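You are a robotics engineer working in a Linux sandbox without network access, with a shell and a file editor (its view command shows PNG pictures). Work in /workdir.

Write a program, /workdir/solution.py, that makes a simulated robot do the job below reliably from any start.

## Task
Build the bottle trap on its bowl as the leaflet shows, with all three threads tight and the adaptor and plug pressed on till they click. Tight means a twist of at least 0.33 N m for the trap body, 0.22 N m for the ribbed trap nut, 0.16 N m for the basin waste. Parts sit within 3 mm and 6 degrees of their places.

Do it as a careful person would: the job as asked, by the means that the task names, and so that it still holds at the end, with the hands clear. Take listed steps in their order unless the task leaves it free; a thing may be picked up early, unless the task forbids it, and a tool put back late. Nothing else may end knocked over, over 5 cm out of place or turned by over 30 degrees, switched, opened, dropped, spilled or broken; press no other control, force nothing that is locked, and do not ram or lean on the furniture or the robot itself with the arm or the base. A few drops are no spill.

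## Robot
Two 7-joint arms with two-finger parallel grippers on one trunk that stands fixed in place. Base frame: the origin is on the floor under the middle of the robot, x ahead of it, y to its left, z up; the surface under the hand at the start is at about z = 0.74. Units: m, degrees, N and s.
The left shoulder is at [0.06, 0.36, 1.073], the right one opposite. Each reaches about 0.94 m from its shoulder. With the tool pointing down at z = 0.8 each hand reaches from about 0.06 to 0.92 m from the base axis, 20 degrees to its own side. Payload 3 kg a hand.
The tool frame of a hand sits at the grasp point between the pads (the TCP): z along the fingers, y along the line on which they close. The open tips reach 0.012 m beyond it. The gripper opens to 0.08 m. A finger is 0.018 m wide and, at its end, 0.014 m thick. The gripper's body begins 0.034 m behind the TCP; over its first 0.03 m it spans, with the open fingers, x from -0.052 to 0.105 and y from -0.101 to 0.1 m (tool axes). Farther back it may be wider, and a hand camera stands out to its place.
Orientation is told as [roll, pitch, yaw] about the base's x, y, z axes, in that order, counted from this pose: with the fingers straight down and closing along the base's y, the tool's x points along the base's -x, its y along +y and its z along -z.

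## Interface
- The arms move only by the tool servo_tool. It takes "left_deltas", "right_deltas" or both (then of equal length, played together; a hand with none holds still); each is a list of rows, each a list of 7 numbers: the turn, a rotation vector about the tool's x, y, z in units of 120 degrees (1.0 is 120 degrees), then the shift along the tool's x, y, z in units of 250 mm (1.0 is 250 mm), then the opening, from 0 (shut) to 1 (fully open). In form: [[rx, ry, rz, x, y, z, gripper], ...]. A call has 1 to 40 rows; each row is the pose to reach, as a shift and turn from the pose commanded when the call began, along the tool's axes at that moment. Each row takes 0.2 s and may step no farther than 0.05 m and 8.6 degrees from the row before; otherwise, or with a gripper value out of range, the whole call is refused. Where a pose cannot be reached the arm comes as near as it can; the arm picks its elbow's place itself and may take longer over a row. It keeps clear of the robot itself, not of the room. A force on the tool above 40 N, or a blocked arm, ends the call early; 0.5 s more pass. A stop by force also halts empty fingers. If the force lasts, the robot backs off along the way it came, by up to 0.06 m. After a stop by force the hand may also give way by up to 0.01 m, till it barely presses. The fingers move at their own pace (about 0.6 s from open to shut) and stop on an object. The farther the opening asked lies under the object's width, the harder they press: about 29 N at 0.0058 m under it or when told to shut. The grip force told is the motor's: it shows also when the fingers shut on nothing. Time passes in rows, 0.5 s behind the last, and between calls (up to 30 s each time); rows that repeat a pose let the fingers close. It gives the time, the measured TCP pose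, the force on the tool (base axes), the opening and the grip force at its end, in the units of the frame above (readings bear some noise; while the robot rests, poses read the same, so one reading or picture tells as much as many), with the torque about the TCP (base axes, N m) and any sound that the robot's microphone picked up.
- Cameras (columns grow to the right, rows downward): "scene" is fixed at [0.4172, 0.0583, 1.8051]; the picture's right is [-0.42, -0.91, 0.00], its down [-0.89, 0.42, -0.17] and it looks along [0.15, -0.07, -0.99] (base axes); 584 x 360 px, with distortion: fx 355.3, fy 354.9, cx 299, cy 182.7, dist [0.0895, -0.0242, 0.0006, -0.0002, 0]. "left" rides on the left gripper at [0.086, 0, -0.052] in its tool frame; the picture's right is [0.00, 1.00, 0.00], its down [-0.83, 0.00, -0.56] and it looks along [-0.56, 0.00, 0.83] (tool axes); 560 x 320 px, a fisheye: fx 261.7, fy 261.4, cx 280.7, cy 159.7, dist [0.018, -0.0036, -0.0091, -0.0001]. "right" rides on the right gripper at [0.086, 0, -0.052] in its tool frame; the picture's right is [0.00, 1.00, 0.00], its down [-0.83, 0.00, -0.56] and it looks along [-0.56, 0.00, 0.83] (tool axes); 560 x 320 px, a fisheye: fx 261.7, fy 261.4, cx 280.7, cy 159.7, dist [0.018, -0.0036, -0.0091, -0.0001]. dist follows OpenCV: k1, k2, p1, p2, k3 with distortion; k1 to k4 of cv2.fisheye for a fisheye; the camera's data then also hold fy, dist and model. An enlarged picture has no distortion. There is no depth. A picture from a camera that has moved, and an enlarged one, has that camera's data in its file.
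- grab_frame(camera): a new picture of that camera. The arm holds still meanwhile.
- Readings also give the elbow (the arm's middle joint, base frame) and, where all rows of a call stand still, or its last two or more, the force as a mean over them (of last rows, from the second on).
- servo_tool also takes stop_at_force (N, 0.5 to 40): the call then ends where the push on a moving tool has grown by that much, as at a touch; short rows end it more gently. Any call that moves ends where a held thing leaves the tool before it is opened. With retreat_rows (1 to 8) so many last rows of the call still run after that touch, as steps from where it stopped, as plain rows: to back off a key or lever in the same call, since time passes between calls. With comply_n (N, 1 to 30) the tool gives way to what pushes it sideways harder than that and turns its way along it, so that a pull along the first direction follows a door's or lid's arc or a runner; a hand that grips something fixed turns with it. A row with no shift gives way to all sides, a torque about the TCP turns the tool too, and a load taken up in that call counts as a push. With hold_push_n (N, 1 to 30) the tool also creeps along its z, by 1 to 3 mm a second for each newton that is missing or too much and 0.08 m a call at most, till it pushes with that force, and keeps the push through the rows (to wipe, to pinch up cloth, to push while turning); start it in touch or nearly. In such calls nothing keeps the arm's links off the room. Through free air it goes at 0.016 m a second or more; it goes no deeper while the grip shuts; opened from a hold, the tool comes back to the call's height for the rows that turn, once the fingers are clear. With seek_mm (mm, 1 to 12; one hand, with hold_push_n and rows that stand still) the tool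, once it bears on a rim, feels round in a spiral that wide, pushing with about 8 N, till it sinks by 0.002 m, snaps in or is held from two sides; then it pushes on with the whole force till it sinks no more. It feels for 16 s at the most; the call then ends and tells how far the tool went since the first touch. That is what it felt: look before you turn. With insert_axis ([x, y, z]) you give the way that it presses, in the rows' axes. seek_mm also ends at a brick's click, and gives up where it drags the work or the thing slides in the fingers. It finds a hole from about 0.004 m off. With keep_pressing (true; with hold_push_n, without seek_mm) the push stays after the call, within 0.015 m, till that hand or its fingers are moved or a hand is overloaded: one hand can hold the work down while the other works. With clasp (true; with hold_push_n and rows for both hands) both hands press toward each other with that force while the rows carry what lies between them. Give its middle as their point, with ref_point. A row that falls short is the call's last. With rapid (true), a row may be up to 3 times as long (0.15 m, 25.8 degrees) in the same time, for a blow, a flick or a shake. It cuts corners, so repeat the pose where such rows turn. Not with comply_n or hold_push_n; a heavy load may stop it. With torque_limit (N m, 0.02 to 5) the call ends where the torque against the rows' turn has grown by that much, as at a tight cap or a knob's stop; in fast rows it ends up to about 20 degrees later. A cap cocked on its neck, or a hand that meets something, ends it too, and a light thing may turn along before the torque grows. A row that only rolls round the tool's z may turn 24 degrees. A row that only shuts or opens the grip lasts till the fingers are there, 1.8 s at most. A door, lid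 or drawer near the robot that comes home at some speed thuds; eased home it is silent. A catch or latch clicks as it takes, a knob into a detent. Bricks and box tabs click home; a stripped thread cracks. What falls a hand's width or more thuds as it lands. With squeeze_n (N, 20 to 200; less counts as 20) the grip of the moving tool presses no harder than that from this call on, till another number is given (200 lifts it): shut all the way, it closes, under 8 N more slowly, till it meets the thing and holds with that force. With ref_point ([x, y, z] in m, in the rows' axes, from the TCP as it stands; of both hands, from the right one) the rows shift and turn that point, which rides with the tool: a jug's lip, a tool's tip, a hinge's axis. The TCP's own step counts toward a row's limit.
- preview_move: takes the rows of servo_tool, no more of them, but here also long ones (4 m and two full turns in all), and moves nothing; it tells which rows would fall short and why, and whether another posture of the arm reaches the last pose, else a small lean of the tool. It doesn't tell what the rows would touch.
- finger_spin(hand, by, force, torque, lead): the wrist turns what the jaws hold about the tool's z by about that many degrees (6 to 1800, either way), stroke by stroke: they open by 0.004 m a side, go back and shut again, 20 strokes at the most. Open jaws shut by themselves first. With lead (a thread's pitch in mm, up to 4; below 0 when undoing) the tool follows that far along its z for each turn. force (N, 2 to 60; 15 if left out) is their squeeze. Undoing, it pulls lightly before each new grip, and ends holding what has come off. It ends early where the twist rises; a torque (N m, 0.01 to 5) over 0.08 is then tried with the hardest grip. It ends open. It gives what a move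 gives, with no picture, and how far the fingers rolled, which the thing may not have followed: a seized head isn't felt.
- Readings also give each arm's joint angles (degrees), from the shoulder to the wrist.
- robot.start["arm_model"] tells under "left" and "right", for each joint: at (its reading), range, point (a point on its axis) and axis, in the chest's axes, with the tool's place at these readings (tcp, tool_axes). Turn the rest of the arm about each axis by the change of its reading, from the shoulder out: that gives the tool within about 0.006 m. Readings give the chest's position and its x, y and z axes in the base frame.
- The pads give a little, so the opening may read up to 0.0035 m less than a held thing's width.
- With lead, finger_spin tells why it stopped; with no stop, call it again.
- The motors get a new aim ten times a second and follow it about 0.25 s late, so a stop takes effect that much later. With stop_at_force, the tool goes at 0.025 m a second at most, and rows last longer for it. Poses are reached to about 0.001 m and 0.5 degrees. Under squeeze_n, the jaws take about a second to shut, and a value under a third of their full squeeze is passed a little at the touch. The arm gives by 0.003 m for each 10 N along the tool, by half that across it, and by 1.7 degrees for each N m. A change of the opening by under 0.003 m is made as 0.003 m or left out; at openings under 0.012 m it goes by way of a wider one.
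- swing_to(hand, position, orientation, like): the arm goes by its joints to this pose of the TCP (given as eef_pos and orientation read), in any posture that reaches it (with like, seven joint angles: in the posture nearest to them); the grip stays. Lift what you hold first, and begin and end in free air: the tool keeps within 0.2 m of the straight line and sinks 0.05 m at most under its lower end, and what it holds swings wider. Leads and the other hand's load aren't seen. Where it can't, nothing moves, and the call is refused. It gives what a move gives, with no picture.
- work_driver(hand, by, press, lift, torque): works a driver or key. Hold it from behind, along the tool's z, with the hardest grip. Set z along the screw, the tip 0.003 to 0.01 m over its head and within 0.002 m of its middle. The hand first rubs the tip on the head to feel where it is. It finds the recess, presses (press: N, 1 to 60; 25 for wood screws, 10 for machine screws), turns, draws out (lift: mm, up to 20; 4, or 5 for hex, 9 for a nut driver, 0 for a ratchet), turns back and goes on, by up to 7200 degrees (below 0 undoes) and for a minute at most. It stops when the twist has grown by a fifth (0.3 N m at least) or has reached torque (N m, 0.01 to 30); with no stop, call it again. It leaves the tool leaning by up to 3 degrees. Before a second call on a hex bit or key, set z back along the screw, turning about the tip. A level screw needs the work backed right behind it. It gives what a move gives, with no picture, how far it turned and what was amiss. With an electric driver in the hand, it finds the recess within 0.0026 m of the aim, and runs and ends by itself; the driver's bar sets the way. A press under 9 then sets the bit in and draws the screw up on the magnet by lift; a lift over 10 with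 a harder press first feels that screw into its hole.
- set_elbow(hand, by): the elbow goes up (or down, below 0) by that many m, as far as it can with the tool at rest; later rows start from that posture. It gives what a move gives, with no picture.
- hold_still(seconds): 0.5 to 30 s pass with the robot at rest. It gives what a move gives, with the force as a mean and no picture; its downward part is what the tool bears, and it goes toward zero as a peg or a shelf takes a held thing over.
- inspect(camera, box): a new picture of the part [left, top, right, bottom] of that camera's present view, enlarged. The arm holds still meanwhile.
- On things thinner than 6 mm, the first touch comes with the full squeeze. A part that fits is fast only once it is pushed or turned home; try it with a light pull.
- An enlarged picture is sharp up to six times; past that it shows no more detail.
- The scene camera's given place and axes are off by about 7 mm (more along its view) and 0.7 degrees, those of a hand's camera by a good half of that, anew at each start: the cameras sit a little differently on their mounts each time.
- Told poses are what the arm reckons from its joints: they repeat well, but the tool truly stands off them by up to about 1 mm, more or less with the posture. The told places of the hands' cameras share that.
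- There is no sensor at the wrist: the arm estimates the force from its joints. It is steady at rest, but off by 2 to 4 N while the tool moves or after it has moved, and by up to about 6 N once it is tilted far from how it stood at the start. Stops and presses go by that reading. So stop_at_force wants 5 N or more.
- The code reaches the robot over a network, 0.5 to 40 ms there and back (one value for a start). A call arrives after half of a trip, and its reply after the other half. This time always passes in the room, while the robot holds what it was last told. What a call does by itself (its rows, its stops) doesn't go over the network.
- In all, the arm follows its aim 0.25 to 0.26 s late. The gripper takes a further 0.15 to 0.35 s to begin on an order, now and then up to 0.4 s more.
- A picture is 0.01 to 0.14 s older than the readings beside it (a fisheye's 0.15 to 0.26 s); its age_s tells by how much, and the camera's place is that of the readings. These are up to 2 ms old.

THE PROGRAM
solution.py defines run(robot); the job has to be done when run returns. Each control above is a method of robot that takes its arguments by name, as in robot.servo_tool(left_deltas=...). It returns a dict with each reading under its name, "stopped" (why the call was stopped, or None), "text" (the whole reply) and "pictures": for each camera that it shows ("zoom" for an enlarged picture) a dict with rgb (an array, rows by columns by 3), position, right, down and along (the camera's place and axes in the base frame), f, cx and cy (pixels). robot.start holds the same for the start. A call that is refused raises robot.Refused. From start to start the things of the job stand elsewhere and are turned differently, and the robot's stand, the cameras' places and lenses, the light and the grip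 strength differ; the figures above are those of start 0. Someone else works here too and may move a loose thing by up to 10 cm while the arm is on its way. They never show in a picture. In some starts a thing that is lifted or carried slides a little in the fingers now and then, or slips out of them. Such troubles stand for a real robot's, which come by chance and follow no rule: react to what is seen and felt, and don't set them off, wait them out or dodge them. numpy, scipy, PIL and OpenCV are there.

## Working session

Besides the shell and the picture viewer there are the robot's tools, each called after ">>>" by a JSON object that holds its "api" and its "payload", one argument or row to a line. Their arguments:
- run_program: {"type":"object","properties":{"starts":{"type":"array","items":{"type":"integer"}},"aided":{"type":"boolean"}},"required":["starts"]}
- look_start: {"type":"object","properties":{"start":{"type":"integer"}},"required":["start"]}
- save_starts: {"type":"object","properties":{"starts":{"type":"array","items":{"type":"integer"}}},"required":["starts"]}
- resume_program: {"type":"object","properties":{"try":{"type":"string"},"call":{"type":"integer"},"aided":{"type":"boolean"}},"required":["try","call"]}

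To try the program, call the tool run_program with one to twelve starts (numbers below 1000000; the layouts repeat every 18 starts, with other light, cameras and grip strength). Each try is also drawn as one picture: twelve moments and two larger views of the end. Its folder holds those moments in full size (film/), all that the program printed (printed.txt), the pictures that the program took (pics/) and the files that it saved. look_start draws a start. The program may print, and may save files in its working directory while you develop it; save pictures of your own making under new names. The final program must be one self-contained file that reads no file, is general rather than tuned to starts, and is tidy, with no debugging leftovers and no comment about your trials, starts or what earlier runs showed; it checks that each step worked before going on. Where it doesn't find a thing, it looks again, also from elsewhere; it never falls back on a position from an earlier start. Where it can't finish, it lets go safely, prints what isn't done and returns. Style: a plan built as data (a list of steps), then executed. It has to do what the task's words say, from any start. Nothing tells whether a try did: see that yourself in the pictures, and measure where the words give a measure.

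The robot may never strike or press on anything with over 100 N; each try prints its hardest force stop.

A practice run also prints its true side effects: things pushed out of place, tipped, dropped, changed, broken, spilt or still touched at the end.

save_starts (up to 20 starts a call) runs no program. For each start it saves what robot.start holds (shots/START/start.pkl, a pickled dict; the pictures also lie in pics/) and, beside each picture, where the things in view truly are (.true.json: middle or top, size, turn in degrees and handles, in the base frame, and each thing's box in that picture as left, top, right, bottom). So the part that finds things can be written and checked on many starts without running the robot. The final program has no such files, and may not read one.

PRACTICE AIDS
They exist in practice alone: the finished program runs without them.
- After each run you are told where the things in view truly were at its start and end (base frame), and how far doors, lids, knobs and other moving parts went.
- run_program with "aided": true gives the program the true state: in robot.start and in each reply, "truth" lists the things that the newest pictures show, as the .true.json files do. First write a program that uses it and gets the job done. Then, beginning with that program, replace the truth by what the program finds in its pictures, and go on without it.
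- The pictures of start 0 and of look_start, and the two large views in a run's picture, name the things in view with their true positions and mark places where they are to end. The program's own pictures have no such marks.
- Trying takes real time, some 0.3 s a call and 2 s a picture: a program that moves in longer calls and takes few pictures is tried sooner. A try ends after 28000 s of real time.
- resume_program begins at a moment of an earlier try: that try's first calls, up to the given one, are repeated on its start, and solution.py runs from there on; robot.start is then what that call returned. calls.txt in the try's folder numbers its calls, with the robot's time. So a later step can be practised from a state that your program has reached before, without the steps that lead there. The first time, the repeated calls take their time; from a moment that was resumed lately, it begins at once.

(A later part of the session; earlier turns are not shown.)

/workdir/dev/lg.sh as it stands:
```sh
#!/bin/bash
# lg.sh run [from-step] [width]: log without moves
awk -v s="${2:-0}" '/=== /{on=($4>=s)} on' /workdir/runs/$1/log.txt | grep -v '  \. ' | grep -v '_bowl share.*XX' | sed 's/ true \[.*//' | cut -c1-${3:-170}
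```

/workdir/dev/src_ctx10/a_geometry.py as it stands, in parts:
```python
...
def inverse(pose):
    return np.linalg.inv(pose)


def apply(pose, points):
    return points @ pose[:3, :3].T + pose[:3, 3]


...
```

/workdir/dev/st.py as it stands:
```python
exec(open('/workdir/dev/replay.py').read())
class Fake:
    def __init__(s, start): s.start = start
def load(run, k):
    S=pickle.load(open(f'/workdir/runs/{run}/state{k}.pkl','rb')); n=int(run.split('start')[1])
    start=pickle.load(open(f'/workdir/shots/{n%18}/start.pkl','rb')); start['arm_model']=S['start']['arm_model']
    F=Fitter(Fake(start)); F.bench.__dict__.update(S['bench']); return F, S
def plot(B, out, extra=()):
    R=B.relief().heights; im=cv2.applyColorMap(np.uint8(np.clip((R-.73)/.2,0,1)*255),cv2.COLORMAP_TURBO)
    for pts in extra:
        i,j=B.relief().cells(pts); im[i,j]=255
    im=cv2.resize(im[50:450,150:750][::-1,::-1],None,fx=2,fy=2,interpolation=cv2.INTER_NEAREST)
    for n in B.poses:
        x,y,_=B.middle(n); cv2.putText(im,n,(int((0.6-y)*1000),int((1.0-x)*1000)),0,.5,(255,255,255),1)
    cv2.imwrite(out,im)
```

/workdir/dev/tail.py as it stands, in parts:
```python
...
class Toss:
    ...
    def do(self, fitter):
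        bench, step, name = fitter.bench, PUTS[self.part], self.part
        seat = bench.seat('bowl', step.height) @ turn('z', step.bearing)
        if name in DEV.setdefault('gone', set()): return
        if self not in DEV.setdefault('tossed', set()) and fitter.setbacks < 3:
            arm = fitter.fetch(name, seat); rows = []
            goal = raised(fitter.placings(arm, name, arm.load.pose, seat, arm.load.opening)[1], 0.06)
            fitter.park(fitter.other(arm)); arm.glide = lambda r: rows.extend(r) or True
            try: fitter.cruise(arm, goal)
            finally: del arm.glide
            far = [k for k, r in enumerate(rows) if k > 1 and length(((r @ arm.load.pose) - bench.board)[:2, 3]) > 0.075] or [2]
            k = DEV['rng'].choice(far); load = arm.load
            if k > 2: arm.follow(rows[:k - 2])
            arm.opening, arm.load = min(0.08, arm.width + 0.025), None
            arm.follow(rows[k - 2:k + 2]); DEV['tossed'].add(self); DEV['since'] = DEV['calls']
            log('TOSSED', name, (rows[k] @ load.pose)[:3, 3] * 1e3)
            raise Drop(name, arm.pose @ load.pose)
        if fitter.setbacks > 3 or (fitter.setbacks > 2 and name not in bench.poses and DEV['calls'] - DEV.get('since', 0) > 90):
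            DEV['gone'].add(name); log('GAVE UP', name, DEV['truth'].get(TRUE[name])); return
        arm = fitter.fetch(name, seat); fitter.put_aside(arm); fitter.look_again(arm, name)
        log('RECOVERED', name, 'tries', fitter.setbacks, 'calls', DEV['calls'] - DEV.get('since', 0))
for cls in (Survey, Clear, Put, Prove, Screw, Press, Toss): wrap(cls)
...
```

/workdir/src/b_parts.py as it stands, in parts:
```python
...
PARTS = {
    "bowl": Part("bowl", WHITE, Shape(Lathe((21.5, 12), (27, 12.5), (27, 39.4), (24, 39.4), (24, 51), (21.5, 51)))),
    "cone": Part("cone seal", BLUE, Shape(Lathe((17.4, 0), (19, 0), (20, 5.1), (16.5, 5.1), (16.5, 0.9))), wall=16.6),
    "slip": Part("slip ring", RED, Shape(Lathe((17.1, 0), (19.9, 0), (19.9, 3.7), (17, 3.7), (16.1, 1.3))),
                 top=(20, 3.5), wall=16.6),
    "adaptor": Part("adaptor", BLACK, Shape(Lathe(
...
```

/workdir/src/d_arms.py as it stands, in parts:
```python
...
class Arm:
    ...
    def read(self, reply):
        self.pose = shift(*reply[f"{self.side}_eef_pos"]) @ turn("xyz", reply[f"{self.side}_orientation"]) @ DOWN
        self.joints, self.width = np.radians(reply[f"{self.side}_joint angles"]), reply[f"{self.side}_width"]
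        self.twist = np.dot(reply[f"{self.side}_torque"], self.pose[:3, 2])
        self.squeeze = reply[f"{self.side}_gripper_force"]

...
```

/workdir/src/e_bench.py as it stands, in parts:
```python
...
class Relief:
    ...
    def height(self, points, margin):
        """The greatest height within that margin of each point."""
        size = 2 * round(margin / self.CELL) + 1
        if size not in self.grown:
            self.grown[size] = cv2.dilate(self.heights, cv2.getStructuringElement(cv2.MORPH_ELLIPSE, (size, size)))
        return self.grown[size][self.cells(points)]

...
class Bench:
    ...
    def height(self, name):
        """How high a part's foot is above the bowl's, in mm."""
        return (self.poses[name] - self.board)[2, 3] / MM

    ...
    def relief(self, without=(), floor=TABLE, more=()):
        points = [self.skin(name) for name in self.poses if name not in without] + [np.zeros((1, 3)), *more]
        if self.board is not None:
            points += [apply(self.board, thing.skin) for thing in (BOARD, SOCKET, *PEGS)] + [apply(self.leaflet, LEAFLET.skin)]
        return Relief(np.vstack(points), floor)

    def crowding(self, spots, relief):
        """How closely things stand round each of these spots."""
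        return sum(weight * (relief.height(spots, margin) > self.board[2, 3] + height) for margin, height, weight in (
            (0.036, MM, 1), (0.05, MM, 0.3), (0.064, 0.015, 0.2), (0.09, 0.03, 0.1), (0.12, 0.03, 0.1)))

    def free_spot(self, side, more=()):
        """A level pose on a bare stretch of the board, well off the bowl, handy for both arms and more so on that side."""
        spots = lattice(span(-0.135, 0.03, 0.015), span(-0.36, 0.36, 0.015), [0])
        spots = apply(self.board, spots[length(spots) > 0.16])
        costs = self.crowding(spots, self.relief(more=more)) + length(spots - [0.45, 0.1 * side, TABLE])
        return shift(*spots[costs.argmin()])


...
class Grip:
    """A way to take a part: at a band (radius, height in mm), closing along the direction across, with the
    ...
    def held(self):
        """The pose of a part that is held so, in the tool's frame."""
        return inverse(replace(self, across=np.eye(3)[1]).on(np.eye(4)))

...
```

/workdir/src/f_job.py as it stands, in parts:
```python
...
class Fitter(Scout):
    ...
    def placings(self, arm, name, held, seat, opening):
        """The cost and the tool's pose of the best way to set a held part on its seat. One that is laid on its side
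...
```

>>> {"api": "run_program", "payload": {
  "starts": [336,337,338,339,340,341,342,343,344,345,346,347],
  "aided": true
}}

```text
start 336: the program ran to its end; ended at 1208 s after 507 calls; force stops 0; side effects: bt socket on the floor; picture: runs/053_start336/film.png
truly, at the start (base frame, m): bowl seal middle [0.573, 0.25, 0.763], turned -90.0 degrees; dip tube middle [0.761, -0.104, 0.776], turned 124.0 degrees; inlet pipe middle [0.673, 0.115, 0.796], turned 100.0 degrees; cone seal middle [0.573, -0.15, 0.763], turned -90.0 degrees; slip ring middle [0.743, 0.15, 0.763], turned -90.0 degrees; trap body middle [0.706, -0.302, 0.778], turned -65.0 degrees; ribbed trap nut middle [0.808, 0.121, 0.758], turned 88.0 degrees; waste adaptor middle [0.508, -0.297, 0.77], turned 79.0 degrees; basin waste middle [0.726, 0.382, 0.776], turned 12.0 degrees; click plug middle [0.737, 0.272, 0.769], turned 119.0 degrees; trap bowl middle [0.683, 0.0, 0.778], turned -90.0 degrees; bottle trap board middle [0.648, 0.0, 0.759], turned -90.0 degrees
truly, at the end (base frame, m): bowl seal middle [0.548, 0.329, 0.754], turned -61.0 degrees; dip tube middle [0.714, -0.242, 0.776], turned 138.0 degrees; inlet pipe middle [0.549, 0.104, 0.796], turned 100.0 degrees; cone seal middle [0.564, -0.23, 0.754], turned -7.0 degrees; slip ring middle [0.73, 0.115, 0.754], turned -91.0 degrees; trap body middle [0.65, -0.329, 0.79], turned -121.0 degrees; ribbed trap nut middle [0.619, 0.18, 0.762], turned -4.0 degrees; waste adaptor middle [0.184, -0.676, 0.024], turned -2.0 degrees; basin waste middle [0.645, -0.166, 0.776], turned 125.0 degrees; click plug middle [0.67, 0.178, 0.769], turned 112.0 degrees
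truly, parts that move: bench leaf turns from 0 (shut) to 90 (open) degrees: -0 at the start, -0 to -0 on the way, -0 at the end

start 337: the program ran to its end; ended at 603 s after 238 calls; force stops 0; side effects: bt nut is still touched; picture: runs/053_start337/film.png
truly, at the start (base frame, m): bowl seal middle [0.423, 0.15, 0.763], turned -90.0 degrees; dip tube middle [0.58, -0.171, 0.776], turned -158.0 degrees; inlet pipe middle [0.473, 0.058, 0.796], turned -23.0 degrees; cone seal middle [0.423, -0.25, 0.763], turned -90.0 degrees; slip ring middle [0.593, 0.05, 0.763], turned -90.0 degrees; trap body middle [0.469, -0.424, 0.778], turned 147.0 degrees; ribbed trap nut middle [0.415, -0.149, 0.762], turned -102.0 degrees; waste adaptor middle [0.602, -0.329, 0.77], turned 78.0 degrees; basin waste middle [0.596, 0.239, 0.776], turned 85.0 degrees; click plug middle [0.539, 0.136, 0.769], turned 144.0 degrees; bottle trap leaflet middle [0.764, -0.207, 0.873], turned -88.0 degrees; trap bowl middle [0.533, -0.1, 0.778], turned -90.0 degrees; bottle trap board middle [0.498, -0.1, 0.759], turned -90.0 degrees
truly, at the end (base frame, m): bowl seal middle [0.423, 0.15, 0.763], turned -90.0 degrees; dip tube middle [0.549, -0.445, 0.776], turned -145.0 degrees; inlet pipe middle [0.473, 0.058, 0.796], turned -23.0 degrees; cone seal middle [0.412, 0.23, 0.754], turned -14.0 degrees; slip ring middle [0.593, 0.05, 0.763], turned -90.0 degrees; trap body middle [0.461, -0.313, 0.79], turned 61.0 degrees; ribbed trap nut middle [0.361, 0.56, 1.142], turned -11.0 degrees; waste adaptor middle [0.398, -0.01, 0.77], turned 75.0 degrees; basin waste middle [0.596, 0.239, 0.776], turned 85.0 degrees; click plug middle [0.539, 0.136, 0.769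], turned 144.0 degrees
truly, parts that move: bench leaf turns from 0 (shut) to 90 (open) degrees: -0 at the start, -0 to -0 on the way, -0 at the end

start 338: the program ran to its end; ended at 1734 s after 618 calls; force stops 0; side effects: bt body on the floor; picture: runs/053_start338/film.png
truly, at the start (base frame, m): bowl seal middle [0.473, 0.15, 0.763], turned -90.0 degrees; dip tube middle [0.486, -0.176, 0.776], turned 95.0 degrees; inlet pipe middle [0.606, -0.034, 0.796], turned -78.0 degrees; cone seal middle [0.473, -0.25, 0.763], turned -90.0 degrees; slip ring middle [0.643, 0.05, 0.763], turned -90.0 degrees; trap body middle [0.513, -0.334, 0.778], turned -167.0 degrees; ribbed trap nut middle [0.663, -0.143, 0.762], turned -27.0 degrees; waste adaptor middle [0.553, -0.429, 0.77], turned -80.0 degrees; basin waste middle [0.619, 0.129, 0.776], turned 69.0 degrees; click plug middle [0.481, 0.243, 0.769], turned 113.0 degrees; trap bowl middle [0.583, -0.1, 0.778], turned -90.0 degrees; bottle trap board middle [0.548, -0.1, 0.759], turned -90.0 degrees; bottle trap leaflet middle [0.846, -0.085, 0.873], turned -91.0 degrees
truly, at the end (base frame, m): bowl seal middle [0.512, 0.06, 0.756], turned -91.0 degrees; dip tube middle [0.449, -0.325, 0.776], turned 19.0 degrees; inlet pipe middle [0.449, -0.461, 0.796], turned -47.0 degrees; cone seal middle [0.499, -0.189, 0.754], turned -66.0 degrees; slip ring middle [0.505, 0.062, 0.754], turned 153.0 degrees; trap body middle [-0.268, -0.778, 0.026], turned 147.0 degrees; ribbed trap nut middle [0.447, -0.01, 0.762], turned -42.0 degrees; waste adaptor middle [0.6, -0.264, 0.77], turned -94.0 degrees; basin waste middle [0.571, 0.125, 0.776], turned 23.0 degrees; click plug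 middle [0.447, 0.229, 0.769], turned -167.0 degrees
truly, parts that move: bench leaf turns from 0 (shut) to 90 (open) degrees: -0 at the start, -0 to -0 on the way, -0 at the end

start 339: the program ran to its end; ended at 502 s after 227 calls; force stops 0; side effects: bt slip is still touched; picture: runs/053_start339/film.png
truly, at the start (base frame, m): bowl seal middle [0.573, 0.25, 0.763], turned -90.0 degrees; dip tube middle [0.527, 0.083, 0.776], turned 106.0 degrees; inlet pipe middle [0.599, 0.091, 0.796], turned 85.0 degrees; cone seal middle [0.573, -0.15, 0.763], turned -90.0 degrees; slip ring middle [0.743, 0.15, 0.763], turned -90.0 degrees; trap body middle [0.67, -0.317, 0.778], turned 58.0 degrees; ribbed trap nut middle [0.679, -0.085, 0.762], turned -177.0 degrees; waste adaptor middle [0.569, -0.334, 0.77], turned -53.0 degrees; basin waste middle [0.538, 0.371, 0.776], turned -133.0 degrees; click plug middle [0.761, 0.282, 0.769], turned 153.0 degrees; trap bowl middle [0.683, 0.0, 0.778], turned -90.0 degrees; bottle trap board middle [0.648, 0.0, 0.759], turned -90.0 degrees
truly, at the end (base frame, m): bowl seal middle [0.562, 0.164, 0.754], turned -60.0 degrees; dip tube middle [0.527, 0.083, 0.776], turned 106.0 degrees; inlet pipe middle [0.599, 0.091, 0.796], turned 85.0 degrees; cone seal middle [0.643, 0.194, 0.754], turned -113.0 degrees; slip ring middle [0.359, 0.561, 1.144], turned -15.0 degrees; trap body middle [0.67, -0.317, 0.778], turned 58.0 degrees; ribbed trap nut middle [0.679, -0.085, 0.762], turned -177.0 degrees; waste adaptor middle [0.548, -0.226, 0.77], turned -53.0 degrees; basin waste middle [0.538, 0.371, 0.776], turned -133.0 degrees; click plug middle [0.761, 0.282, 0.769], turned 153.0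 degrees

start 340: the program ran to its end; ended at 159 s after 70 calls; force stops 0; side effects: bt cone is still touched; picture: runs/053_start340/film.png
truly, at the start (base frame, m): bowl seal middle [0.623, 0.2, 0.763], turned -90.0 degrees; dip tube middle [0.584, 0.124, 0.776], turned -104.0 degrees; inlet pipe middle [0.659, -0.018, 0.796], turned -99.0 degrees; cone seal middle [0.623, -0.2, 0.763], turned -90.0 degrees; slip ring middle [0.793, 0.1, 0.763], turned -90.0 degrees; trap body middle [0.723, -0.298, 0.778], turned 36.0 degrees; ribbed trap nut middle [0.585, -0.13, 0.762], turned 84.0 degrees; waste adaptor middle [0.592, -0.356, 0.77], turned -45.0 degrees; basin waste middle [0.638, 0.323, 0.776], turned -7.0 degrees; click plug middle [0.783, 0.315, 0.769], turned -74.0 degrees; trap bowl middle [0.733, -0.05, 0.778], turned -90.0 degrees; bottle trap board middle [0.698, -0.05, 0.759], turned -90.0 degrees
truly, at the end (base frame, m): bowl seal middle [0.623, 0.2, 0.763], turned -90.0 degrees; dip tube middle [0.584, 0.124, 0.776], turned -104.0 degrees; inlet pipe middle [0.659, -0.018, 0.796], turned -99.0 degrees; cone seal middle [0.351, -0.575, 1.139], turned -134.0 degrees; slip ring middle [0.793, 0.1, 0.763], turned -90.0 degrees; trap body middle [0.723, -0.298, 0.778], turned 36.0 degrees; ribbed trap nut middle [0.585, -0.13, 0.762], turned 84.0 degrees; waste adaptor middle [0.592, -0.356, 0.77], turned -45.0 degrees; basin waste middle [0.638, 0.323, 0.776], turned -7.0 degrees; click plug middle [0.783, 0.315, 0.769], turned -74.0 degrees

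start 341: the program ran to its end; ended at 556 s after 234 calls; force stops 0; side effects: bt pipe is still touched; picture: runs/053_start341/film.png
truly, at the start (base frame, m): bowl seal middle [0.423, 0.3, 0.763], turned -90.0 degrees; dip tube middle [0.584, -0.022, 0.776], turned 43.0 degrees; inlet pipe middle [0.52, 0.235, 0.796], turned 47.0 degrees; cone seal middle [0.423, -0.1, 0.763], turned -90.0 degrees; slip ring middle [0.593, 0.2, 0.763], turned -90.0 degrees; trap body middle [0.487, -0.221, 0.778], turned 49.0 degrees; ribbed trap nut middle [0.352, 0.078, 0.762], turned -37.0 degrees; waste adaptor middle [0.365, -0.215, 0.77], turned -170.0 degrees; basin waste middle [0.613, 0.289, 0.776], turned -172.0 degrees; click plug middle [0.557, 0.416, 0.769], turned -36.0 degrees; trap bowl middle [0.533, 0.05, 0.778], turned -90.0 degrees; bottle trap board middle [0.498, 0.05, 0.759], turned -90.0 degrees; bottle trap leaflet middle [0.789, 0.153, 0.873], turned -92.0 degrees
truly, at the end (base frame, m): bowl seal middle [0.423, 0.3, 0.763], turned -90.0 degrees; dip tube middle [0.397, -0.039, 0.776], turned 58.0 degrees; inlet pipe middle [0.359, -0.561, 1.114], turned 20.0 degrees; cone seal middle [0.414, 0.379, 0.754], turned -34.0 degrees; slip ring middle [0.593, 0.2, 0.763], turned -90.0 degrees; trap body middle [0.487, -0.221, 0.778], turned 49.0 degrees; ribbed trap nut middle [0.534, -0.115, 0.762], turned -22.0 degrees; waste adaptor middle [0.398, 0.155, 0.77], turned -104.0 degrees; basin waste middle [0.613, 0.289, 0.776], turned -172.0 degrees; click plug middle [0.595, 0.359, 0.769], turned 103.0 degrees

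start 342: the program ran to its end; ended at 589 s after 350 calls; force stops 0; side effects: none; picture: runs/053_start342/film.png
truly, at the start (base frame, m): bowl seal middle [0.573, 0.25, 0.763], turned -90.0 degrees; dip tube middle [0.592, -0.042, 0.776], turned -77.0 degrees; inlet pipe middle [0.672, 0.113, 0.796], turned -77.0 degrees; cone seal middle [0.573, -0.15, 0.763], turned -90.0 degrees; slip ring middle [0.743, 0.15, 0.763], turned -90.0 degrees; trap body middle [0.637, -0.354, 0.778], turned -26.0 degrees; ribbed trap nut middle [0.769, -0.125, 0.762], turned -84.0 degrees; waste adaptor middle [0.654, -0.247, 0.77], turned 133.0 degrees; basin waste middle [0.753, 0.272, 0.776], turned -96.0 degrees; click plug middle [0.551, 0.383, 0.769], turned 106.0 degrees; trap bowl middle [0.683, 0.0, 0.778], turned -90.0 degrees; bottle trap board middle [0.648, 0.0, 0.759], turned -90.0 degrees; bottle trap leaflet middle [0.936, -0.086, 0.873], turned -93.0 degrees
truly, at the end (base frame, m): bowl seal middle [0.551, 0.106, 0.754], turned -161.0 degrees; dip tube middle [0.592, -0.042, 0.776], turned -77.0 degrees; inlet pipe middle [0.672, 0.113, 0.796], turned -77.0 degrees; cone seal middle [0.573, -0.15, 0.763], turned -90.0 degrees; slip ring middle [0.743, 0.15, 0.763], turned -90.0 degrees; trap body middle [0.637, -0.354, 0.778], turned -26.0 degrees; ribbed trap nut middle [0.769, -0.125, 0.762], turned -84.0 degrees; waste adaptor middle [0.644, -0.181, 0.77], turned 118.0 degrees; basin waste middle [0.753, 0.272, 0.776], turned -96.0 degrees; click plug middle [0.614, 0.254, 0.768], turned 104.0 degrees

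start 343: the program ran to its end; ended at 360 s after 146 calls; force stops 0; side effects: bt body is still touched; picture: runs/053_start343/film.png
truly, at the start (base frame, m): bowl seal middle [0.523, 0.2, 0.763], turned -90.0 degrees; dip tube middle [0.492, -0.069, 0.776], turned -79.0 degrees; inlet pipe middle [0.572, 0.093, 0.796], turned -134.0 degrees; cone seal middle [0.523, -0.2, 0.763], turned -90.0 degrees; slip ring middle [0.693, 0.1, 0.763], turned -90.0 degrees; trap body middle [0.704, -0.328, 0.778], turned 29.0 degrees; ribbed trap nut middle [0.6, -0.152, 0.762], turned -174.0 degrees; waste adaptor middle [0.453, -0.276, 0.77], turned 93.0 degrees; basin waste middle [0.653, 0.178, 0.776], turned 174.0 degrees; click plug middle [0.563, 0.393, 0.757], turned -34.0 degrees; trap bowl middle [0.633, -0.05, 0.778], turned -90.0 degrees; bottle trap board middle [0.598, -0.05, 0.759], turned -90.0 degrees; bottle trap leaflet middle [0.881, -0.017, 0.873], turned -91.0 degrees
truly, at the end (base frame, m): bowl seal middle [0.523, 0.2, 0.763], turned -90.0 degrees; dip tube middle [0.494, 0.278, 0.776], turned -109.0 degrees; inlet pipe middle [0.572, 0.093, 0.796], turned -134.0 degrees; cone seal middle [0.523, -0.2, 0.763], turned -90.0 degrees; slip ring middle [0.693, 0.1, 0.763], turned -90.0 degrees; trap body middle [0.351, 0.55, 1.116], turned -135.0 degrees; ribbed trap nut middle [0.6, -0.152, 0.762], turned -174.0 degrees; waste adaptor middle [0.453, -0.276, 0.77], turned 93.0 degrees; basin waste middle [0.653, 0.178, 0.776], turned 174.0 degrees; click plug middle [0.605, 0.134, 0.767], turned -16.0 degrees

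start 344: the program ran to its end; ended at 1031 s after 435 calls; force stops 0; side effects: none; picture: runs/053_start344/film.png
truly, at the start (base frame, m): bowl seal middle [0.473, 0.2, 0.763], turned -90.0 degrees; dip tube middle [0.462, -0.021, 0.776], turned -166.0 degrees; inlet pipe middle [0.517, 0.087, 0.796], turned 90.0 degrees; cone seal middle [0.473, -0.2, 0.763], turned -90.0 degrees; slip ring middle [0.643, 0.1, 0.763], turned -90.0 degrees; trap body middle [0.661, -0.301, 0.778], turned 67.0 degrees; ribbed trap nut middle [0.671, -0.035, 0.762], turned 147.0 degrees; waste adaptor middle [0.484, -0.385, 0.77], turned 130.0 degrees; basin waste middle [0.595, 0.188, 0.776], turned -179.0 degrees; click plug middle [0.646, 0.264, 0.769], turned -3.0 degrees; trap bowl middle [0.583, -0.05, 0.778], turned -90.0 degrees; bottle trap board middle [0.548, -0.05, 0.759], turned -90.0 degrees; bottle trap leaflet middle [0.852, 0.039, 0.873], turned -91.0 degrees
truly, at the end (base frame, m): bowl seal middle [0.452, -0.276, 0.754], turned 68.0 degrees; dip tube middle [0.622, 0.143, 0.777], turned -94.0 degrees; inlet pipe middle [0.447, 0.099, 0.796], turned 105.0 degrees; cone seal middle [0.546, -0.216, 0.754], turned 56.0 degrees; slip ring middle [0.53, 0.114, 0.754], turned 105.0 degrees; trap body middle [0.606, -0.241, 0.79], turned -136.0 degrees; ribbed trap nut middle [0.444, 0.279, 0.762], turned 72.0 degrees; waste adaptor middle [0.48, -0.351, 0.77], turned 131.0 degrees; basin waste middle [0.562, 0.187, 0.776], turned -145.0 degrees; click plug middle [0.692, 0.195, 0.769], turned -173.0 degrees
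truly, parts that move: bench leaf turns from 0 (shut) to 90 (open) degrees: -0 at the start, -0 to -0 on the way, -0 at the end

start 345: the program ran to its end; ended at 439 s after 163 calls; force stops 0; side effects: bt socket is still touched; picture: runs/053_start345/film.png
truly, at the start (base frame, m): bowl seal middle [0.423, 0.25, 0.763], turned -90.0 degrees; dip tube middle [0.742, 0.227, 0.764], turned 178.0 degrees; inlet pipe middle [0.473, -0.024, 0.796], turned 98.0 degrees; cone seal middle [0.423, -0.15, 0.763], turned -90.0 degrees; slip ring middle [0.593, 0.15, 0.763], turned -90.0 degrees; trap body middle [0.365, -0.301, 0.777], turned -22.0 degrees; ribbed trap nut middle [0.439, 0.072, 0.762], turned 99.0 degrees; waste adaptor middle [0.618, -0.257, 0.77], turned 87.0 degrees; basin waste middle [0.595, 0.363, 0.776], turned 53.0 degrees; click plug middle [0.424, 0.377, 0.769], turned -117.0 degrees; trap bowl middle [0.533, 0.0, 0.778], turned -90.0 degrees; bottle trap board middle [0.498, 0.0, 0.759], turned -90.0 degrees; bottle trap leaflet middle [0.792, -0.026, 0.873], turned -88.0 degrees
truly, at the end (base frame, m): bowl seal middle [0.426, 0.253, 0.763], turned -88.0 degrees; dip tube middle [0.742, 0.227, 0.764], turned 178.0 degrees; inlet pipe middle [0.473, -0.024, 0.796], turned 98.0 degrees; cone seal middle [0.423, -0.15, 0.763], turned -90.0 degrees; slip ring middle [0.593, 0.15, 0.763], turned -90.0 degrees; trap body middle [0.487, -0.177, 0.79], turned -121.0 degrees; ribbed trap nut middle [0.439, 0.072, 0.762], turned 99.0 degrees; waste adaptor middle [0.361, 0.561, 1.137], turned 135.0 degrees; basin waste middle [0.595, 0.363, 0.776], turned 53.0 degrees; click plug middle [0.452, 0.166, 0.769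], turned 168.0 degrees
truly, parts that move: bench leaf turns from 0 (shut) to 90 (open) degrees: -0 at the start, -0 to -0 on the way, -0 at the end

start 346: the program ran to its end; ended at 292 s after 105 calls; force stops 0; side effects: bt dip is still touched; picture: runs/053_start346/film.png
truly, at the start (base frame, m): bowl seal middle [0.423, 0.2, 0.763], turned -90.0 degrees; dip tube middle [0.385, -0.021, 0.776], turned -88.0 degrees; inlet pipe middle [0.498, 0.043, 0.796], turned 136.0 degrees; cone seal middle [0.423, -0.2, 0.763], turned -90.0 degrees; slip ring middle [0.593, 0.1, 0.763], turned -90.0 degrees; trap body middle [0.558, -0.349, 0.778], turned 77.0 degrees; ribbed trap nut middle [0.658, -0.097, 0.758], turned 126.0 degrees; waste adaptor middle [0.391, -0.373, 0.77], turned 61.0 degrees; basin waste middle [0.515, 0.179, 0.776], turned -105.0 degrees; click plug middle [0.551, 0.312, 0.769], turned 38.0 degrees; trap bowl middle [0.533, -0.05, 0.778], turned -90.0 degrees; bottle trap board middle [0.498, -0.05, 0.759], turned -90.0 degrees; bottle trap leaflet middle [0.8, -0.05, 0.873], turned -90.0 degrees
truly, at the end (base frame, m): bowl seal middle [0.423, 0.2, 0.763], turned -90.0 degrees; dip tube middle [0.359, 0.559, 1.124], turned -88.0 degrees; inlet pipe middle [0.498, 0.043, 0.796], turned 136.0 degrees; cone seal middle [0.423, -0.2, 0.763], turned -90.0 degrees; slip ring middle [0.593, 0.1, 0.763], turned -90.0 degrees; trap body middle [0.558, -0.349, 0.778], turned 77.0 degrees; ribbed trap nut middle [0.658, -0.097, 0.758], turned 126.0 degrees; waste adaptor middle [0.391, -0.373, 0.77], turned 61.0 degrees; basin waste middle [0.515, 0.179, 0.776], turned -105.0 degrees; click plug middle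 [0.412, 0.115, 0.769], turned -149.0 degrees
truly, parts that move: bench leaf turns from 0 (shut) to 90 (open) degrees: -0 at the start, -0 to -0 on the way, -0 at the end

start 347: the program ran to its end; ended at 657 s after 296 calls; force stops 0; side effects: bt seal is still touched; bt pipe is still touched; picture: runs/053_start347/film.png
truly, at the start (base frame, m): bowl seal middle [0.573, 0.2, 0.763], turned -90.0 degrees; dip tube middle [0.52, -0.131, 0.776], turned -25.0 degrees; inlet pipe middle [0.682, 0.079, 0.796], turned -37.0 degrees; cone seal middle [0.573, -0.2, 0.763], turned -90.0 degrees; slip ring middle [0.743, 0.1, 0.763], turned -90.0 degrees; trap body middle [0.602, -0.393, 0.778], turned -29.0 degrees; ribbed trap nut middle [0.762, -0.112, 0.762], turned 65.0 degrees; waste adaptor middle [0.604, -0.295, 0.77], turned -170.0 degrees; basin waste middle [0.54, 0.319, 0.776], turned 9.0 degrees; click plug middle [0.779, 0.217, 0.769], turned 149.0 degrees; trap bowl middle [0.683, -0.05, 0.778], turned -90.0 degrees; bottle trap board middle [0.648, -0.05, 0.759], turned -90.0 degrees
truly, at the end (base frame, m): bowl seal middle [0.361, 0.563, 1.137], turned -97.0 degrees; dip tube middle [0.52, -0.131, 0.776], turned -25.0 degrees; inlet pipe middle [0.338, 0.547, 1.131], turned 144.0 degrees; cone seal middle [0.715, -0.35, 0.754], turned 102.0 degrees; slip ring middle [0.656, 0.189, 0.754], turned -139.0 degrees; trap body middle [0.558, -0.323, 0.79], turned 60.0 degrees; ribbed trap nut middle [0.548, 0.04, 0.762], turned 50.0 degrees; waste adaptor middle [0.646, -0.214, 0.77], turned -140.0 degrees; basin waste middle [0.54, 0.319, 0.776], turned 9.0 degrees; click plug middle [0.779, 0.217, 0.769],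 turned 149.0 degrees
truly, parts that move: bench leaf turns from 0 (shut) to 90 (open) degrees: -0 at the start, -0 to -0 on the way, -0 at the end
```

```bash
cd /workdir; for r in runs/053_*; do echo "$r: $(grep -E 'RECOVERED|GAVE UP' $r/log.txt | sed 's/^[^]]*] //; s/RECOVERED //; s/ tries /:/; s/ calls /\//; s/ {.*//' | tr '\n' ' ')"; done; cat runs/053_*/log.txt | grep MISHAP | sed 's/.*MISHAP //' | sort | uniq -c | sort -rn
```

```text
runs/053_start336: pipe:1/18 seal:1/20 nut:1/20 waste:1/31 cone:1/27 body:1/22 dip:1/18 GAVE UP plug GAVE UP slip GAVE UP adaptor 
runs/053_start337: body:1/48 cone:2/22 adaptor:1/18 dip:1/18 
runs/053_start338: nut:1/18 slip:1/25 adaptor:1/18 GAVE UP seal GAVE UP cone pipe:2/32 waste:1/18 GAVE UP body dip:1/35 plug:1/22 
runs/053_start339: adaptor:1/18 cone:2/78 seal:1/20 
runs/053_start340: 
runs/053_start341: GAVE UP plug adaptor:1/20 nut:1/20 cone:1/20 dip:1/20 
runs/053_start342: adaptor:1/18 seal:1/23 
runs/053_start343: dip:1/20 body:1/35 
runs/053_start344: cone:1/46 seal:1/22 GAVE UP plug pipe:1/18 nut:1/19 body:1/20 slip:1/21 GAVE UP waste dip:1/32 adaptor:1/18 
runs/053_start345: plug:1/20 body:1/24 
runs/053_start346: plug:1/24 
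runs/053_start347: nut:1/18 adaptor:1/18 body:1/33 slip:1/24 cone:1/24 pipe:2/32 
     10 the cone seal slipped out of the fingers
     10 the adaptor slipped out of the fingers
      9 the fingers missed the plug
      7 the trap body slipped out of the fingers
      7 the plug slipped out of the fingers
      7 the inlet pipe slipped out of the fingers
      7 the dip tube slipped out of the fingers
      6 the trap nut slipped out of the fingers
      6 the bowl seal slipped out of the fingers
      5 the slip ring slipped out of the fingers
      3 the fingers met something on their way to the slip ring
      3 the basin waste slipped out of the fingers
      2 the trap body is not in sight
      2 the left arm fell short
      2 the inlet pipe can't be set down as it is held
      2 the fingers met something on their way to the basin waste
      2 the cone seal is not in sight
      2 the bowl seal is not in sight
      2 the adaptor is not in sight
      1 there is no way to take the cone seal
      1 the trap nut can't be set down as it is held
      1 the trap body can't be set down as it is held
      1 the slip ring can't be set down as it is held
      1 the plug is not where it seemed to be
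      1 the dip tube can't be set down as it is held
      1 the cone seal can't be set down as it is held
      1 the adaptor can't be set down as it is held
```

```bash
cd /workdir && for n in 340 346; do tail -22 runs/053_start$n/log.txt | cut -c1-200; echo; done; for n in 337 339 341 343 345 347 342; do echo == $n; dev/lg.sh 053_start$n 1 120 | tail -9; done
```

```text
[54 121s]   . r servo4 [ 614.6 -213.6  805. ] [  0.1   0.  -30. ] w4.8 g21 F[ 1.6  0.8 -1. ] Tz0.09 q7 56 
[55 122s]   . r servo2 [ 614.3 -213.9  869.1] [  0.    0.1 -30. ] w4.8 g20 F[ 1.1 -0.6 -1.5] Tz0.03 q7 53 
[56 124s]   . r servo4 [ 678.3 -129.1  879.4] [ -0.6   0.1 -31.9] w29.8 g0 F[1.3 0.2 1.1] Tz0.30 q7 61 heard: thud
[56 124s] TOSSED cone [ 670.3 -135.7  864.3]
[56 124s] MISHAP the cone seal slipped out of the fingers
[56 124s] === 1 toss cone 0 (try 1) real 233s cpu 24s
[57 126s]   . r servo8 [631.1 -96.5 996.6] [  0.2   0.  -18.7] w29.8 g0 F[ 1.3 -0.7  0.2] Tz0.19 q7 49 
[59 130s]   . r servo20 [ 659.  -166.3  996.4] [-0.2  0.1 61.1] w29.8 g0 F[ 0.8  0.8 -0.4] Tz-0.05 q7 -34 
[60 130s] hunt cone x1 0.93 0s err [ 0.1  0.8 -0.1] tilt 0/0 true [ 648. -165.  754.] yaw -89.0 ft [0.752, 0.757] [np.float64(0.0)]
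[60 130s] choose cone seat   ('right', 0, 16.6, [-0.26, 0.97, 0.0])
[61 135s]   . r servo10 [ 643.8 -148.4  830.9] [-0.2  0.1 15. ] w29.8 g0 F[-0.5 -1.5  1. ] Tz-0.23 q7 17 
[62 136s]   . r servo2 [ 643.7 -148.5  831. ] [-0.2  0.1 15. ] w66.0 g0 F[-0.4 -1.5  1.1] Tz-0.21 q7 17 
[63 136s] ov027_cone share 0.98 moved [-0.1 -0.3 -0.5] err [0.1 0.5 0. ] tilt 1/0 true [ 648. -165.  754.] yaw -89.0 ft [0.752, 0.757]
[64 138s]   . r servo2 [ 643.7 -148.5  830.9] [-0.2  0.1 15. ] w14.0 g0 F[-0.5 -1.4  1.1] Tz-0.20 q7 17 
[65 139s]   . r servo2 [ 643.5 -148.7  805.8] [-0.2  0.1 15. ] w14.0 g0 F[0.7 0.1 0.9] Tz-0.03 q7 18 
[66 143s]   . r servo19 [ 644.2 -148.3  764.4] [-0.1  0.1 15. ] w14.0 g0 F[ 0.9  0.1 -1.3] Tz-0.00 q7 19 stopped in row 19 (right hand): TOUCH
[67 144s]   . r servo1 [ 644.2 -148.3  764.4] [-0.1  0.1 15.1] w14.0 g0 F[ 0.1 -0.4  0.9] Tz-0.02 q7 19 
[68 146s]   . r servo3 [ 644.2 -147.8  764.3] [-0.2 -0.1 15.1] w4.8 g20 F[-0.6  1.4  1.3] Tz-0.04 q7 19 
[69 148s]   . r servo4 [ 643.8 -148.5  793.4] [-0.1  0.  15.1] w4.8 g20 F[-0.3  0.3 -0.2] Tz0.07 q7 18 
[69 148s] MISHAP the cone seal can't be set down as it is held
[70 159s]   . r servo25 [ 359.8 -560.3 1149.7] [  0.   -0.1 -30. ] w4.8 g20 F[ 0.5  0.6 -1.7] Tz0.12 q7 1 
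[70 159s] END real 294s cpu 32s

[89 248s]   . r servo19 [385.2 -21.1 802.6] [  0.2   0.1 -30. ] w57.9 g0 F[ 2.1  1.1 -0.4] Tz-0.26 q7 91 
[90 249s]   . r servo3 [385.1 -20.7 803. ] [  0.    0.1 -29.9] w30.1 g34 F[ 0.5  1.2 -0.1] Tz-0.16 q7 91 
[91 250s]   . r servo3 [385.  -21.2 833.2] [  0.    0.1 -30. ] w30.1 g34 F[ 1.3  1.6 -0.6] Tz0.03 q7 87 
[92 252s]   . r servo4 [434.7 -30.6 914.5] [ -0.3   0.  -30.2] w55.0 g0 F[ 0.   1.1 -0.2] Tz0.02 q7 75 
[92 252s] TOSSED dip [410.3 -26.1 862.5]
[92 252s] MISHAP the dip tube slipped out of the fingers
[92 252s] === 2 toss dip 1 (try 1) real 419s cpu 48s
[93 254s]   . r servo9 [376.2 -32.2 997.1] [ 0.1 -0.1  1.2] w55.0 g0 F[ 2.2  0.8 -1.1] Tz-0.02 q7 40 
[95 259s]   . r servo18 [426.  -89.2 997.1] [ 0.1 -0.2 81.6] w55.0 g0 F[-0.2  0.6 -0.4] Tz-0.18 q7 -48 
[96 259s] hunt dip x1 0.77 0s err [ 0.1  0.1 -0.1] tilt 1/0 true [387. -20. 776.] yaw -87.0 ft [0.752, 0.8] [0.0, np.float64(0.0)]
[96 259s] choose dip seat   ('left', 0, 0, [-0.5, 0.87, 0.0])
[97 264s]   . r servo20 [ 360.4 -560.3 1151. ] [ -0.2  -0.1 -29.9] w55.0 g0 F[ 0.7  1.1 -1. ] Tz-0.12 q7 2 
[98 270s]   . l servo25 [387.3 -19.9 872.3] [ 0.1  0.  29.9] w66.4 g0 F[-0.3  0.9  1.3] Tz-0.05 q7 94 
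[99 271s]   . l servo2 [387.3 -19.7 872.3] [ 0.1  0.  29.9] w58.4 g0 F[-0.4  0.9  1.2] Tz-0.06 q7 94 
[100 271s] ov035_dip share 0.93 moved [ 0.4 -0.4 -0.5] err [ 0.5 -0.  -0.7] tilt 1/0 true [387. -20. 776.] yaw -87.0 ft [0.752, 0.8]
[101 273s]   . l servo2 [388.  -20.5 847.5] [ 0.1  0.  29.9] w58.4 g0 F[0.7 0.7 0.6] Tz-0.19 q7 98 
[102 277s]   . l servo19 [387.9 -20.5 802.4] [ 0.1  0.  29.9] w58.4 g0 F[ 0.6 -2.4  1. ] Tz-0.24 q7 104 
[103 279s]   . l servo3 [387.9 -20.4 802.4] [ 0.1  0.  29.9] w30.6 g34 F[ 0.6 -2.3  1.1] Tz-0.23 q7 104 
[104 280s]   . l servo3 [387.8 -20.4 831.9] [ 0.1  0.  29.9] w30.6 g34 F[ 0.9 -0.8  0.2] Tz0.12 q7 100 
[104 280s] MISHAP the dip tube can't be set down as it is held
[105 292s]   . l servo27 [ 359.4  559.9 1150.1] [-0.1  0.1 30.2] w30.6 g34 F[ 0.3 -1.5  1.4] Tz0.03 q7 3 
[105 292s] END real 481s cpu 56s

== 337
[218 540s] ov056_nut share 0.87 moved [2.  1.4 1. ] err [1.  0.8 0.4] tilt 0/0
[224 551s] TOSSED nut [ 449.6 -132.9  876.2]
[224 551s] MISHAP the trap nut slipped out of the fingers
[224 551s] === 5 toss nut 4 (try 1) real 830s cpu 61s
[229 566s] hunt nut x1 0.82 0s err [-0.   0.5 -0.3] tilt 0/0
[229 566s] choose nut seat   ('left', 0, 0, [0.87, 0.5, 0.0])
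[233 582s] ov057_nut share 0.88 moved [1.  0.3 0.9] err [1.  0.8 0.3] tilt 0/0
[237 590s] MISHAP the trap nut can't be set down as it is held
[238 602s] END real 894s cpu 69s
== 339
[210 456s] ov048_slip share 0.91 moved [-0.3 -0.  -0.3] err [-0.3 -0.5 -0.5] tilt 1/0
[215 467s] TOSSED slip [735.4 130.6 876.6]
[215 467s] MISHAP the slip ring slipped out of the fingers
[215 467s] === 4 toss slip 3 (try 1) real 740s cpu 58s
[219 474s] hunt slip x1 0.76 0s err [-0.  -0.9 -1.7] tilt 4/0
[219 474s] choose slip seat   ('left', 0, 0, [0.71, 0.71, 0.0])
[222 481s] ov049_slip share 0.92 moved [ 0.3  0.6 -0.7] err [ 0.3 -0.3 -0.9] tilt 1/0
[226 490s] MISHAP the slip ring can't be set down as it is held
[227 502s] END real 797s cpu 66s
== 341
[215 500s] ov054_pipe share 0.82 moved [ 0.1  1.4 -0.5] err [ 0.3  0.5 -0.9] tilt 0/0
[221 511s] TOSSED pipe [527.3 129.5 838. ]
[221 511s] MISHAP the inlet pipe slipped out of the fingers
[221 511s] === 6 toss pipe 5 (try 1) real 753s cpu 57s
[225 520s] hunt pipe x1 0.86 0s err [ 0.2 -0.2  0. ] tilt 0/0
[225 520s] choose pipe seat   ('right', 0, 0, [0.0, 1.0, 0.0])
[229 534s] ov055_pipe share 0.89 moved [ 0.1  0.4 -0.7] err [ 0.3  0.2 -1.1] tilt 0/0
[233 542s] MISHAP the inlet pipe can't be set down as it is held
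[234 556s] END real 820s cpu 65s
== 343
[138 331s] choose plug seat  tight None
[138 331s] choose plug   tight None
[138 331s] choose plug  flip tight None
[138 331s] choose plug    ('right', 0, 0, [0.0, 1.0, 0.0])
[138 331s] choose body    ('right', 0, 0, [0.5, 0.87, 0.0])
[138 331s] choose body    ('left', 0, 0, [0.26, 0.97, 0.0])
[141 339s] ov043_body share 0.79 moved [-1.  -0.3 -0.6] err [-0.3  0.6 -0.5] tilt 1/0
[145 348s] MISHAP the trap body can't be set down as it is held
[146 360s] END real 566s cpu 54s
== 345
[143 382s] choose adaptor seat   ('right', 0, 0, [-0.71, 0.71, 0.0])
[146 387s] ov044_adaptor share 0.71 moved [0.4 0.5 0.1] err [-0.  -0.2 -0.3] tilt 1/0
[150 396s] MISHAP the adaptor slipped out of the fingers
[150 396s] === 3 toss adaptor 2 (try 2) real 659s cpu 67s
[154 405s] hunt adaptor x1 0.70 0s err [ 0.3 -0.3 -0.8] tilt 1/0
[154 405s] choose adaptor seat   ('left', 0, 0, [0.26, 0.97, 0.0])
[158 418s] ov045_adaptor share 0.75 moved [-0.7  0.7 -0.1] err [-0.6  0.4 -0.5] tilt 1/0
[162 427s] MISHAP the adaptor can't be set down as it is held
[163 439s] END real 713s cpu 74s
== 347
[277 597s] choose pipe    ('right', 0, 0, [0.5, 0.87, 0.0])
[281 612s] ov068_pipe share 0.12 moved [ 0.9 -0.5 -0.2] err [ 4.8 27.1 28.3] tilt 1/90
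[286 628s] hunt pipe x1 0.00 0s err [-40.8 129.5  51.1] tilt 1/90
[286 628s] hunt pipe x73 0.71 2s err [ 0.4 -0.5  0.2] tilt 90/90
[288 632s] ov069_pipe share 0.83 moved [-0.4 -0.3  1.3] err [ 0.1 -0.8  0.9] tilt 90/90
[288 632s] choose pipe    ('left', -60, 0, [-1.0, 0.0, 0.0])
[291 638s] ov070_pipe share 0.84 moved [ 0.4  0.3 -0.8] err [ 0.3 -0.6  0.9] tilt 89/90
[295 646s] MISHAP the inlet pipe can't be set down as it is held
[296 657s] END real 1015s cpu 86s
== 342
[255 476s] ov051_plug share 0.42 moved [ -3.5 -10.7  13.8] err [-66.   72.1  52.4] tilt 29/54
[255 476s] ov052_plug share 0.15 moved [ 0.  -0.1 -0.1] err [-65.1  75.1  40.7] tilt 0/54
[285 510s] ov053_plug share 0.44 moved [ -4.  -11.1  14.1] err [-66.   71.8  52.7] tilt 29/54
[285 510s] ov054_plug share 0.17 moved [ 0.1 -0.  -0. ] err [-64.8  75.3  40.5] tilt 0/54
[315 544s] ov055_plug share 0.44 moved [  3.8 -23.6  13. ] err [-62.9  60.1  51.5] tilt 30/54
[315 544s] ov056_plug share 0.19 moved [ 0.  -0.  -0.1] err [-65.   75.5  40.7] tilt 0/54
[345 579s] ov057_plug share 0.42 moved [ -7.8 -22.5  13.6] err [-70.7  60.5  52.4] tilt 29/53
[345 579s] ov058_plug share 0.19 moved [ 0.1 -0.1 -0.1] err [-65.2  75.1  40.7] tilt 0/53
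[350 589s] END real 956s cpu 68s
```

```bash
cd /workdir && cat > dev/r29.py <<'EOF'
exec(open('/workdir/dev/st.py').read())
for run,k,name,a in (('053_start340',1,'cone',1),('053_start346',2,'dip',0)):
    F,S=load(run,k); B=F.bench; del B.poses[name]; arm=F.arms[a]
    spot=B.free_spot(arm.sign); print(spot[:3,3]*1e3, apply(inverse(B.board),spot[:3,3])*1e3, B.crowding(spot[:3,3],B.relief()), B.relief().height(spot[:3,3],.026))
    g=Grip((0,5),np.array([0,1.,0]),0,16.6) if name=='cone' else Grip(PARTS[name].top,np.array([0,1.,0]))
    print(F.placings(arm,name,g.held(),spot,0.012 if name=='cone' else .046)[0])
    plot(B,f'view/{name}.png',[apply(spot,PARTS[name].shape.skin)])
EOF
python3 dev/r29.py; python3 mont.py view/m.png 2 0.7 view/cone.png view/dip.png; diff <(sed -n '/def free_spot/,/return/p' dev/src_ctx10/e_bench.py) <(sed -n '/def crowding/,/return shift/p' src/e_bench.py)
```

```text
[735.8 145.  752. ] [  2.5 195.    0. ] 0.0 0.752
inf
[397.8 279.8 752. ] [-135.  330.    0.] 0.0 0.752
inf
0a1,5
>     def crowding(self, spots, relief):
>         """How closely things stand round each of these spots."""
>         return sum(weight * (relief.height(spots, margin) > self.board[2, 3] + height) for margin, height, weight in (
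>             (0.036, MM, 1), (0.05, MM, 0.3), (0.064, 0.015, 0.2), (0.09, 0.03, 0.1), (0.12, 0.03, 0.1)))
> 
5,8c10,11
<         relief = self.relief(more=more)
<         crowding = sum(weight * (relief.height(spots, margin) > self.board[2, 3] + height) for margin, height, weight in (
<             (0.036, MM, 1), (0.05, MM, 0.3), (0.064, 0.015, 0.2), (0.09, 0.03, 0.1), (0.12, 0.03, 0.1)))
<         return shift(*spots[np.argmin(crowding + length(spots - [0.45, 0.1 * side, TABLE]))])
---
>         costs = self.crowding(spots, self.relief(more=more)) + length(spots - [0.45, 0.1 * side, TABLE])
>         return shift(*spots[costs.argmin()])
```

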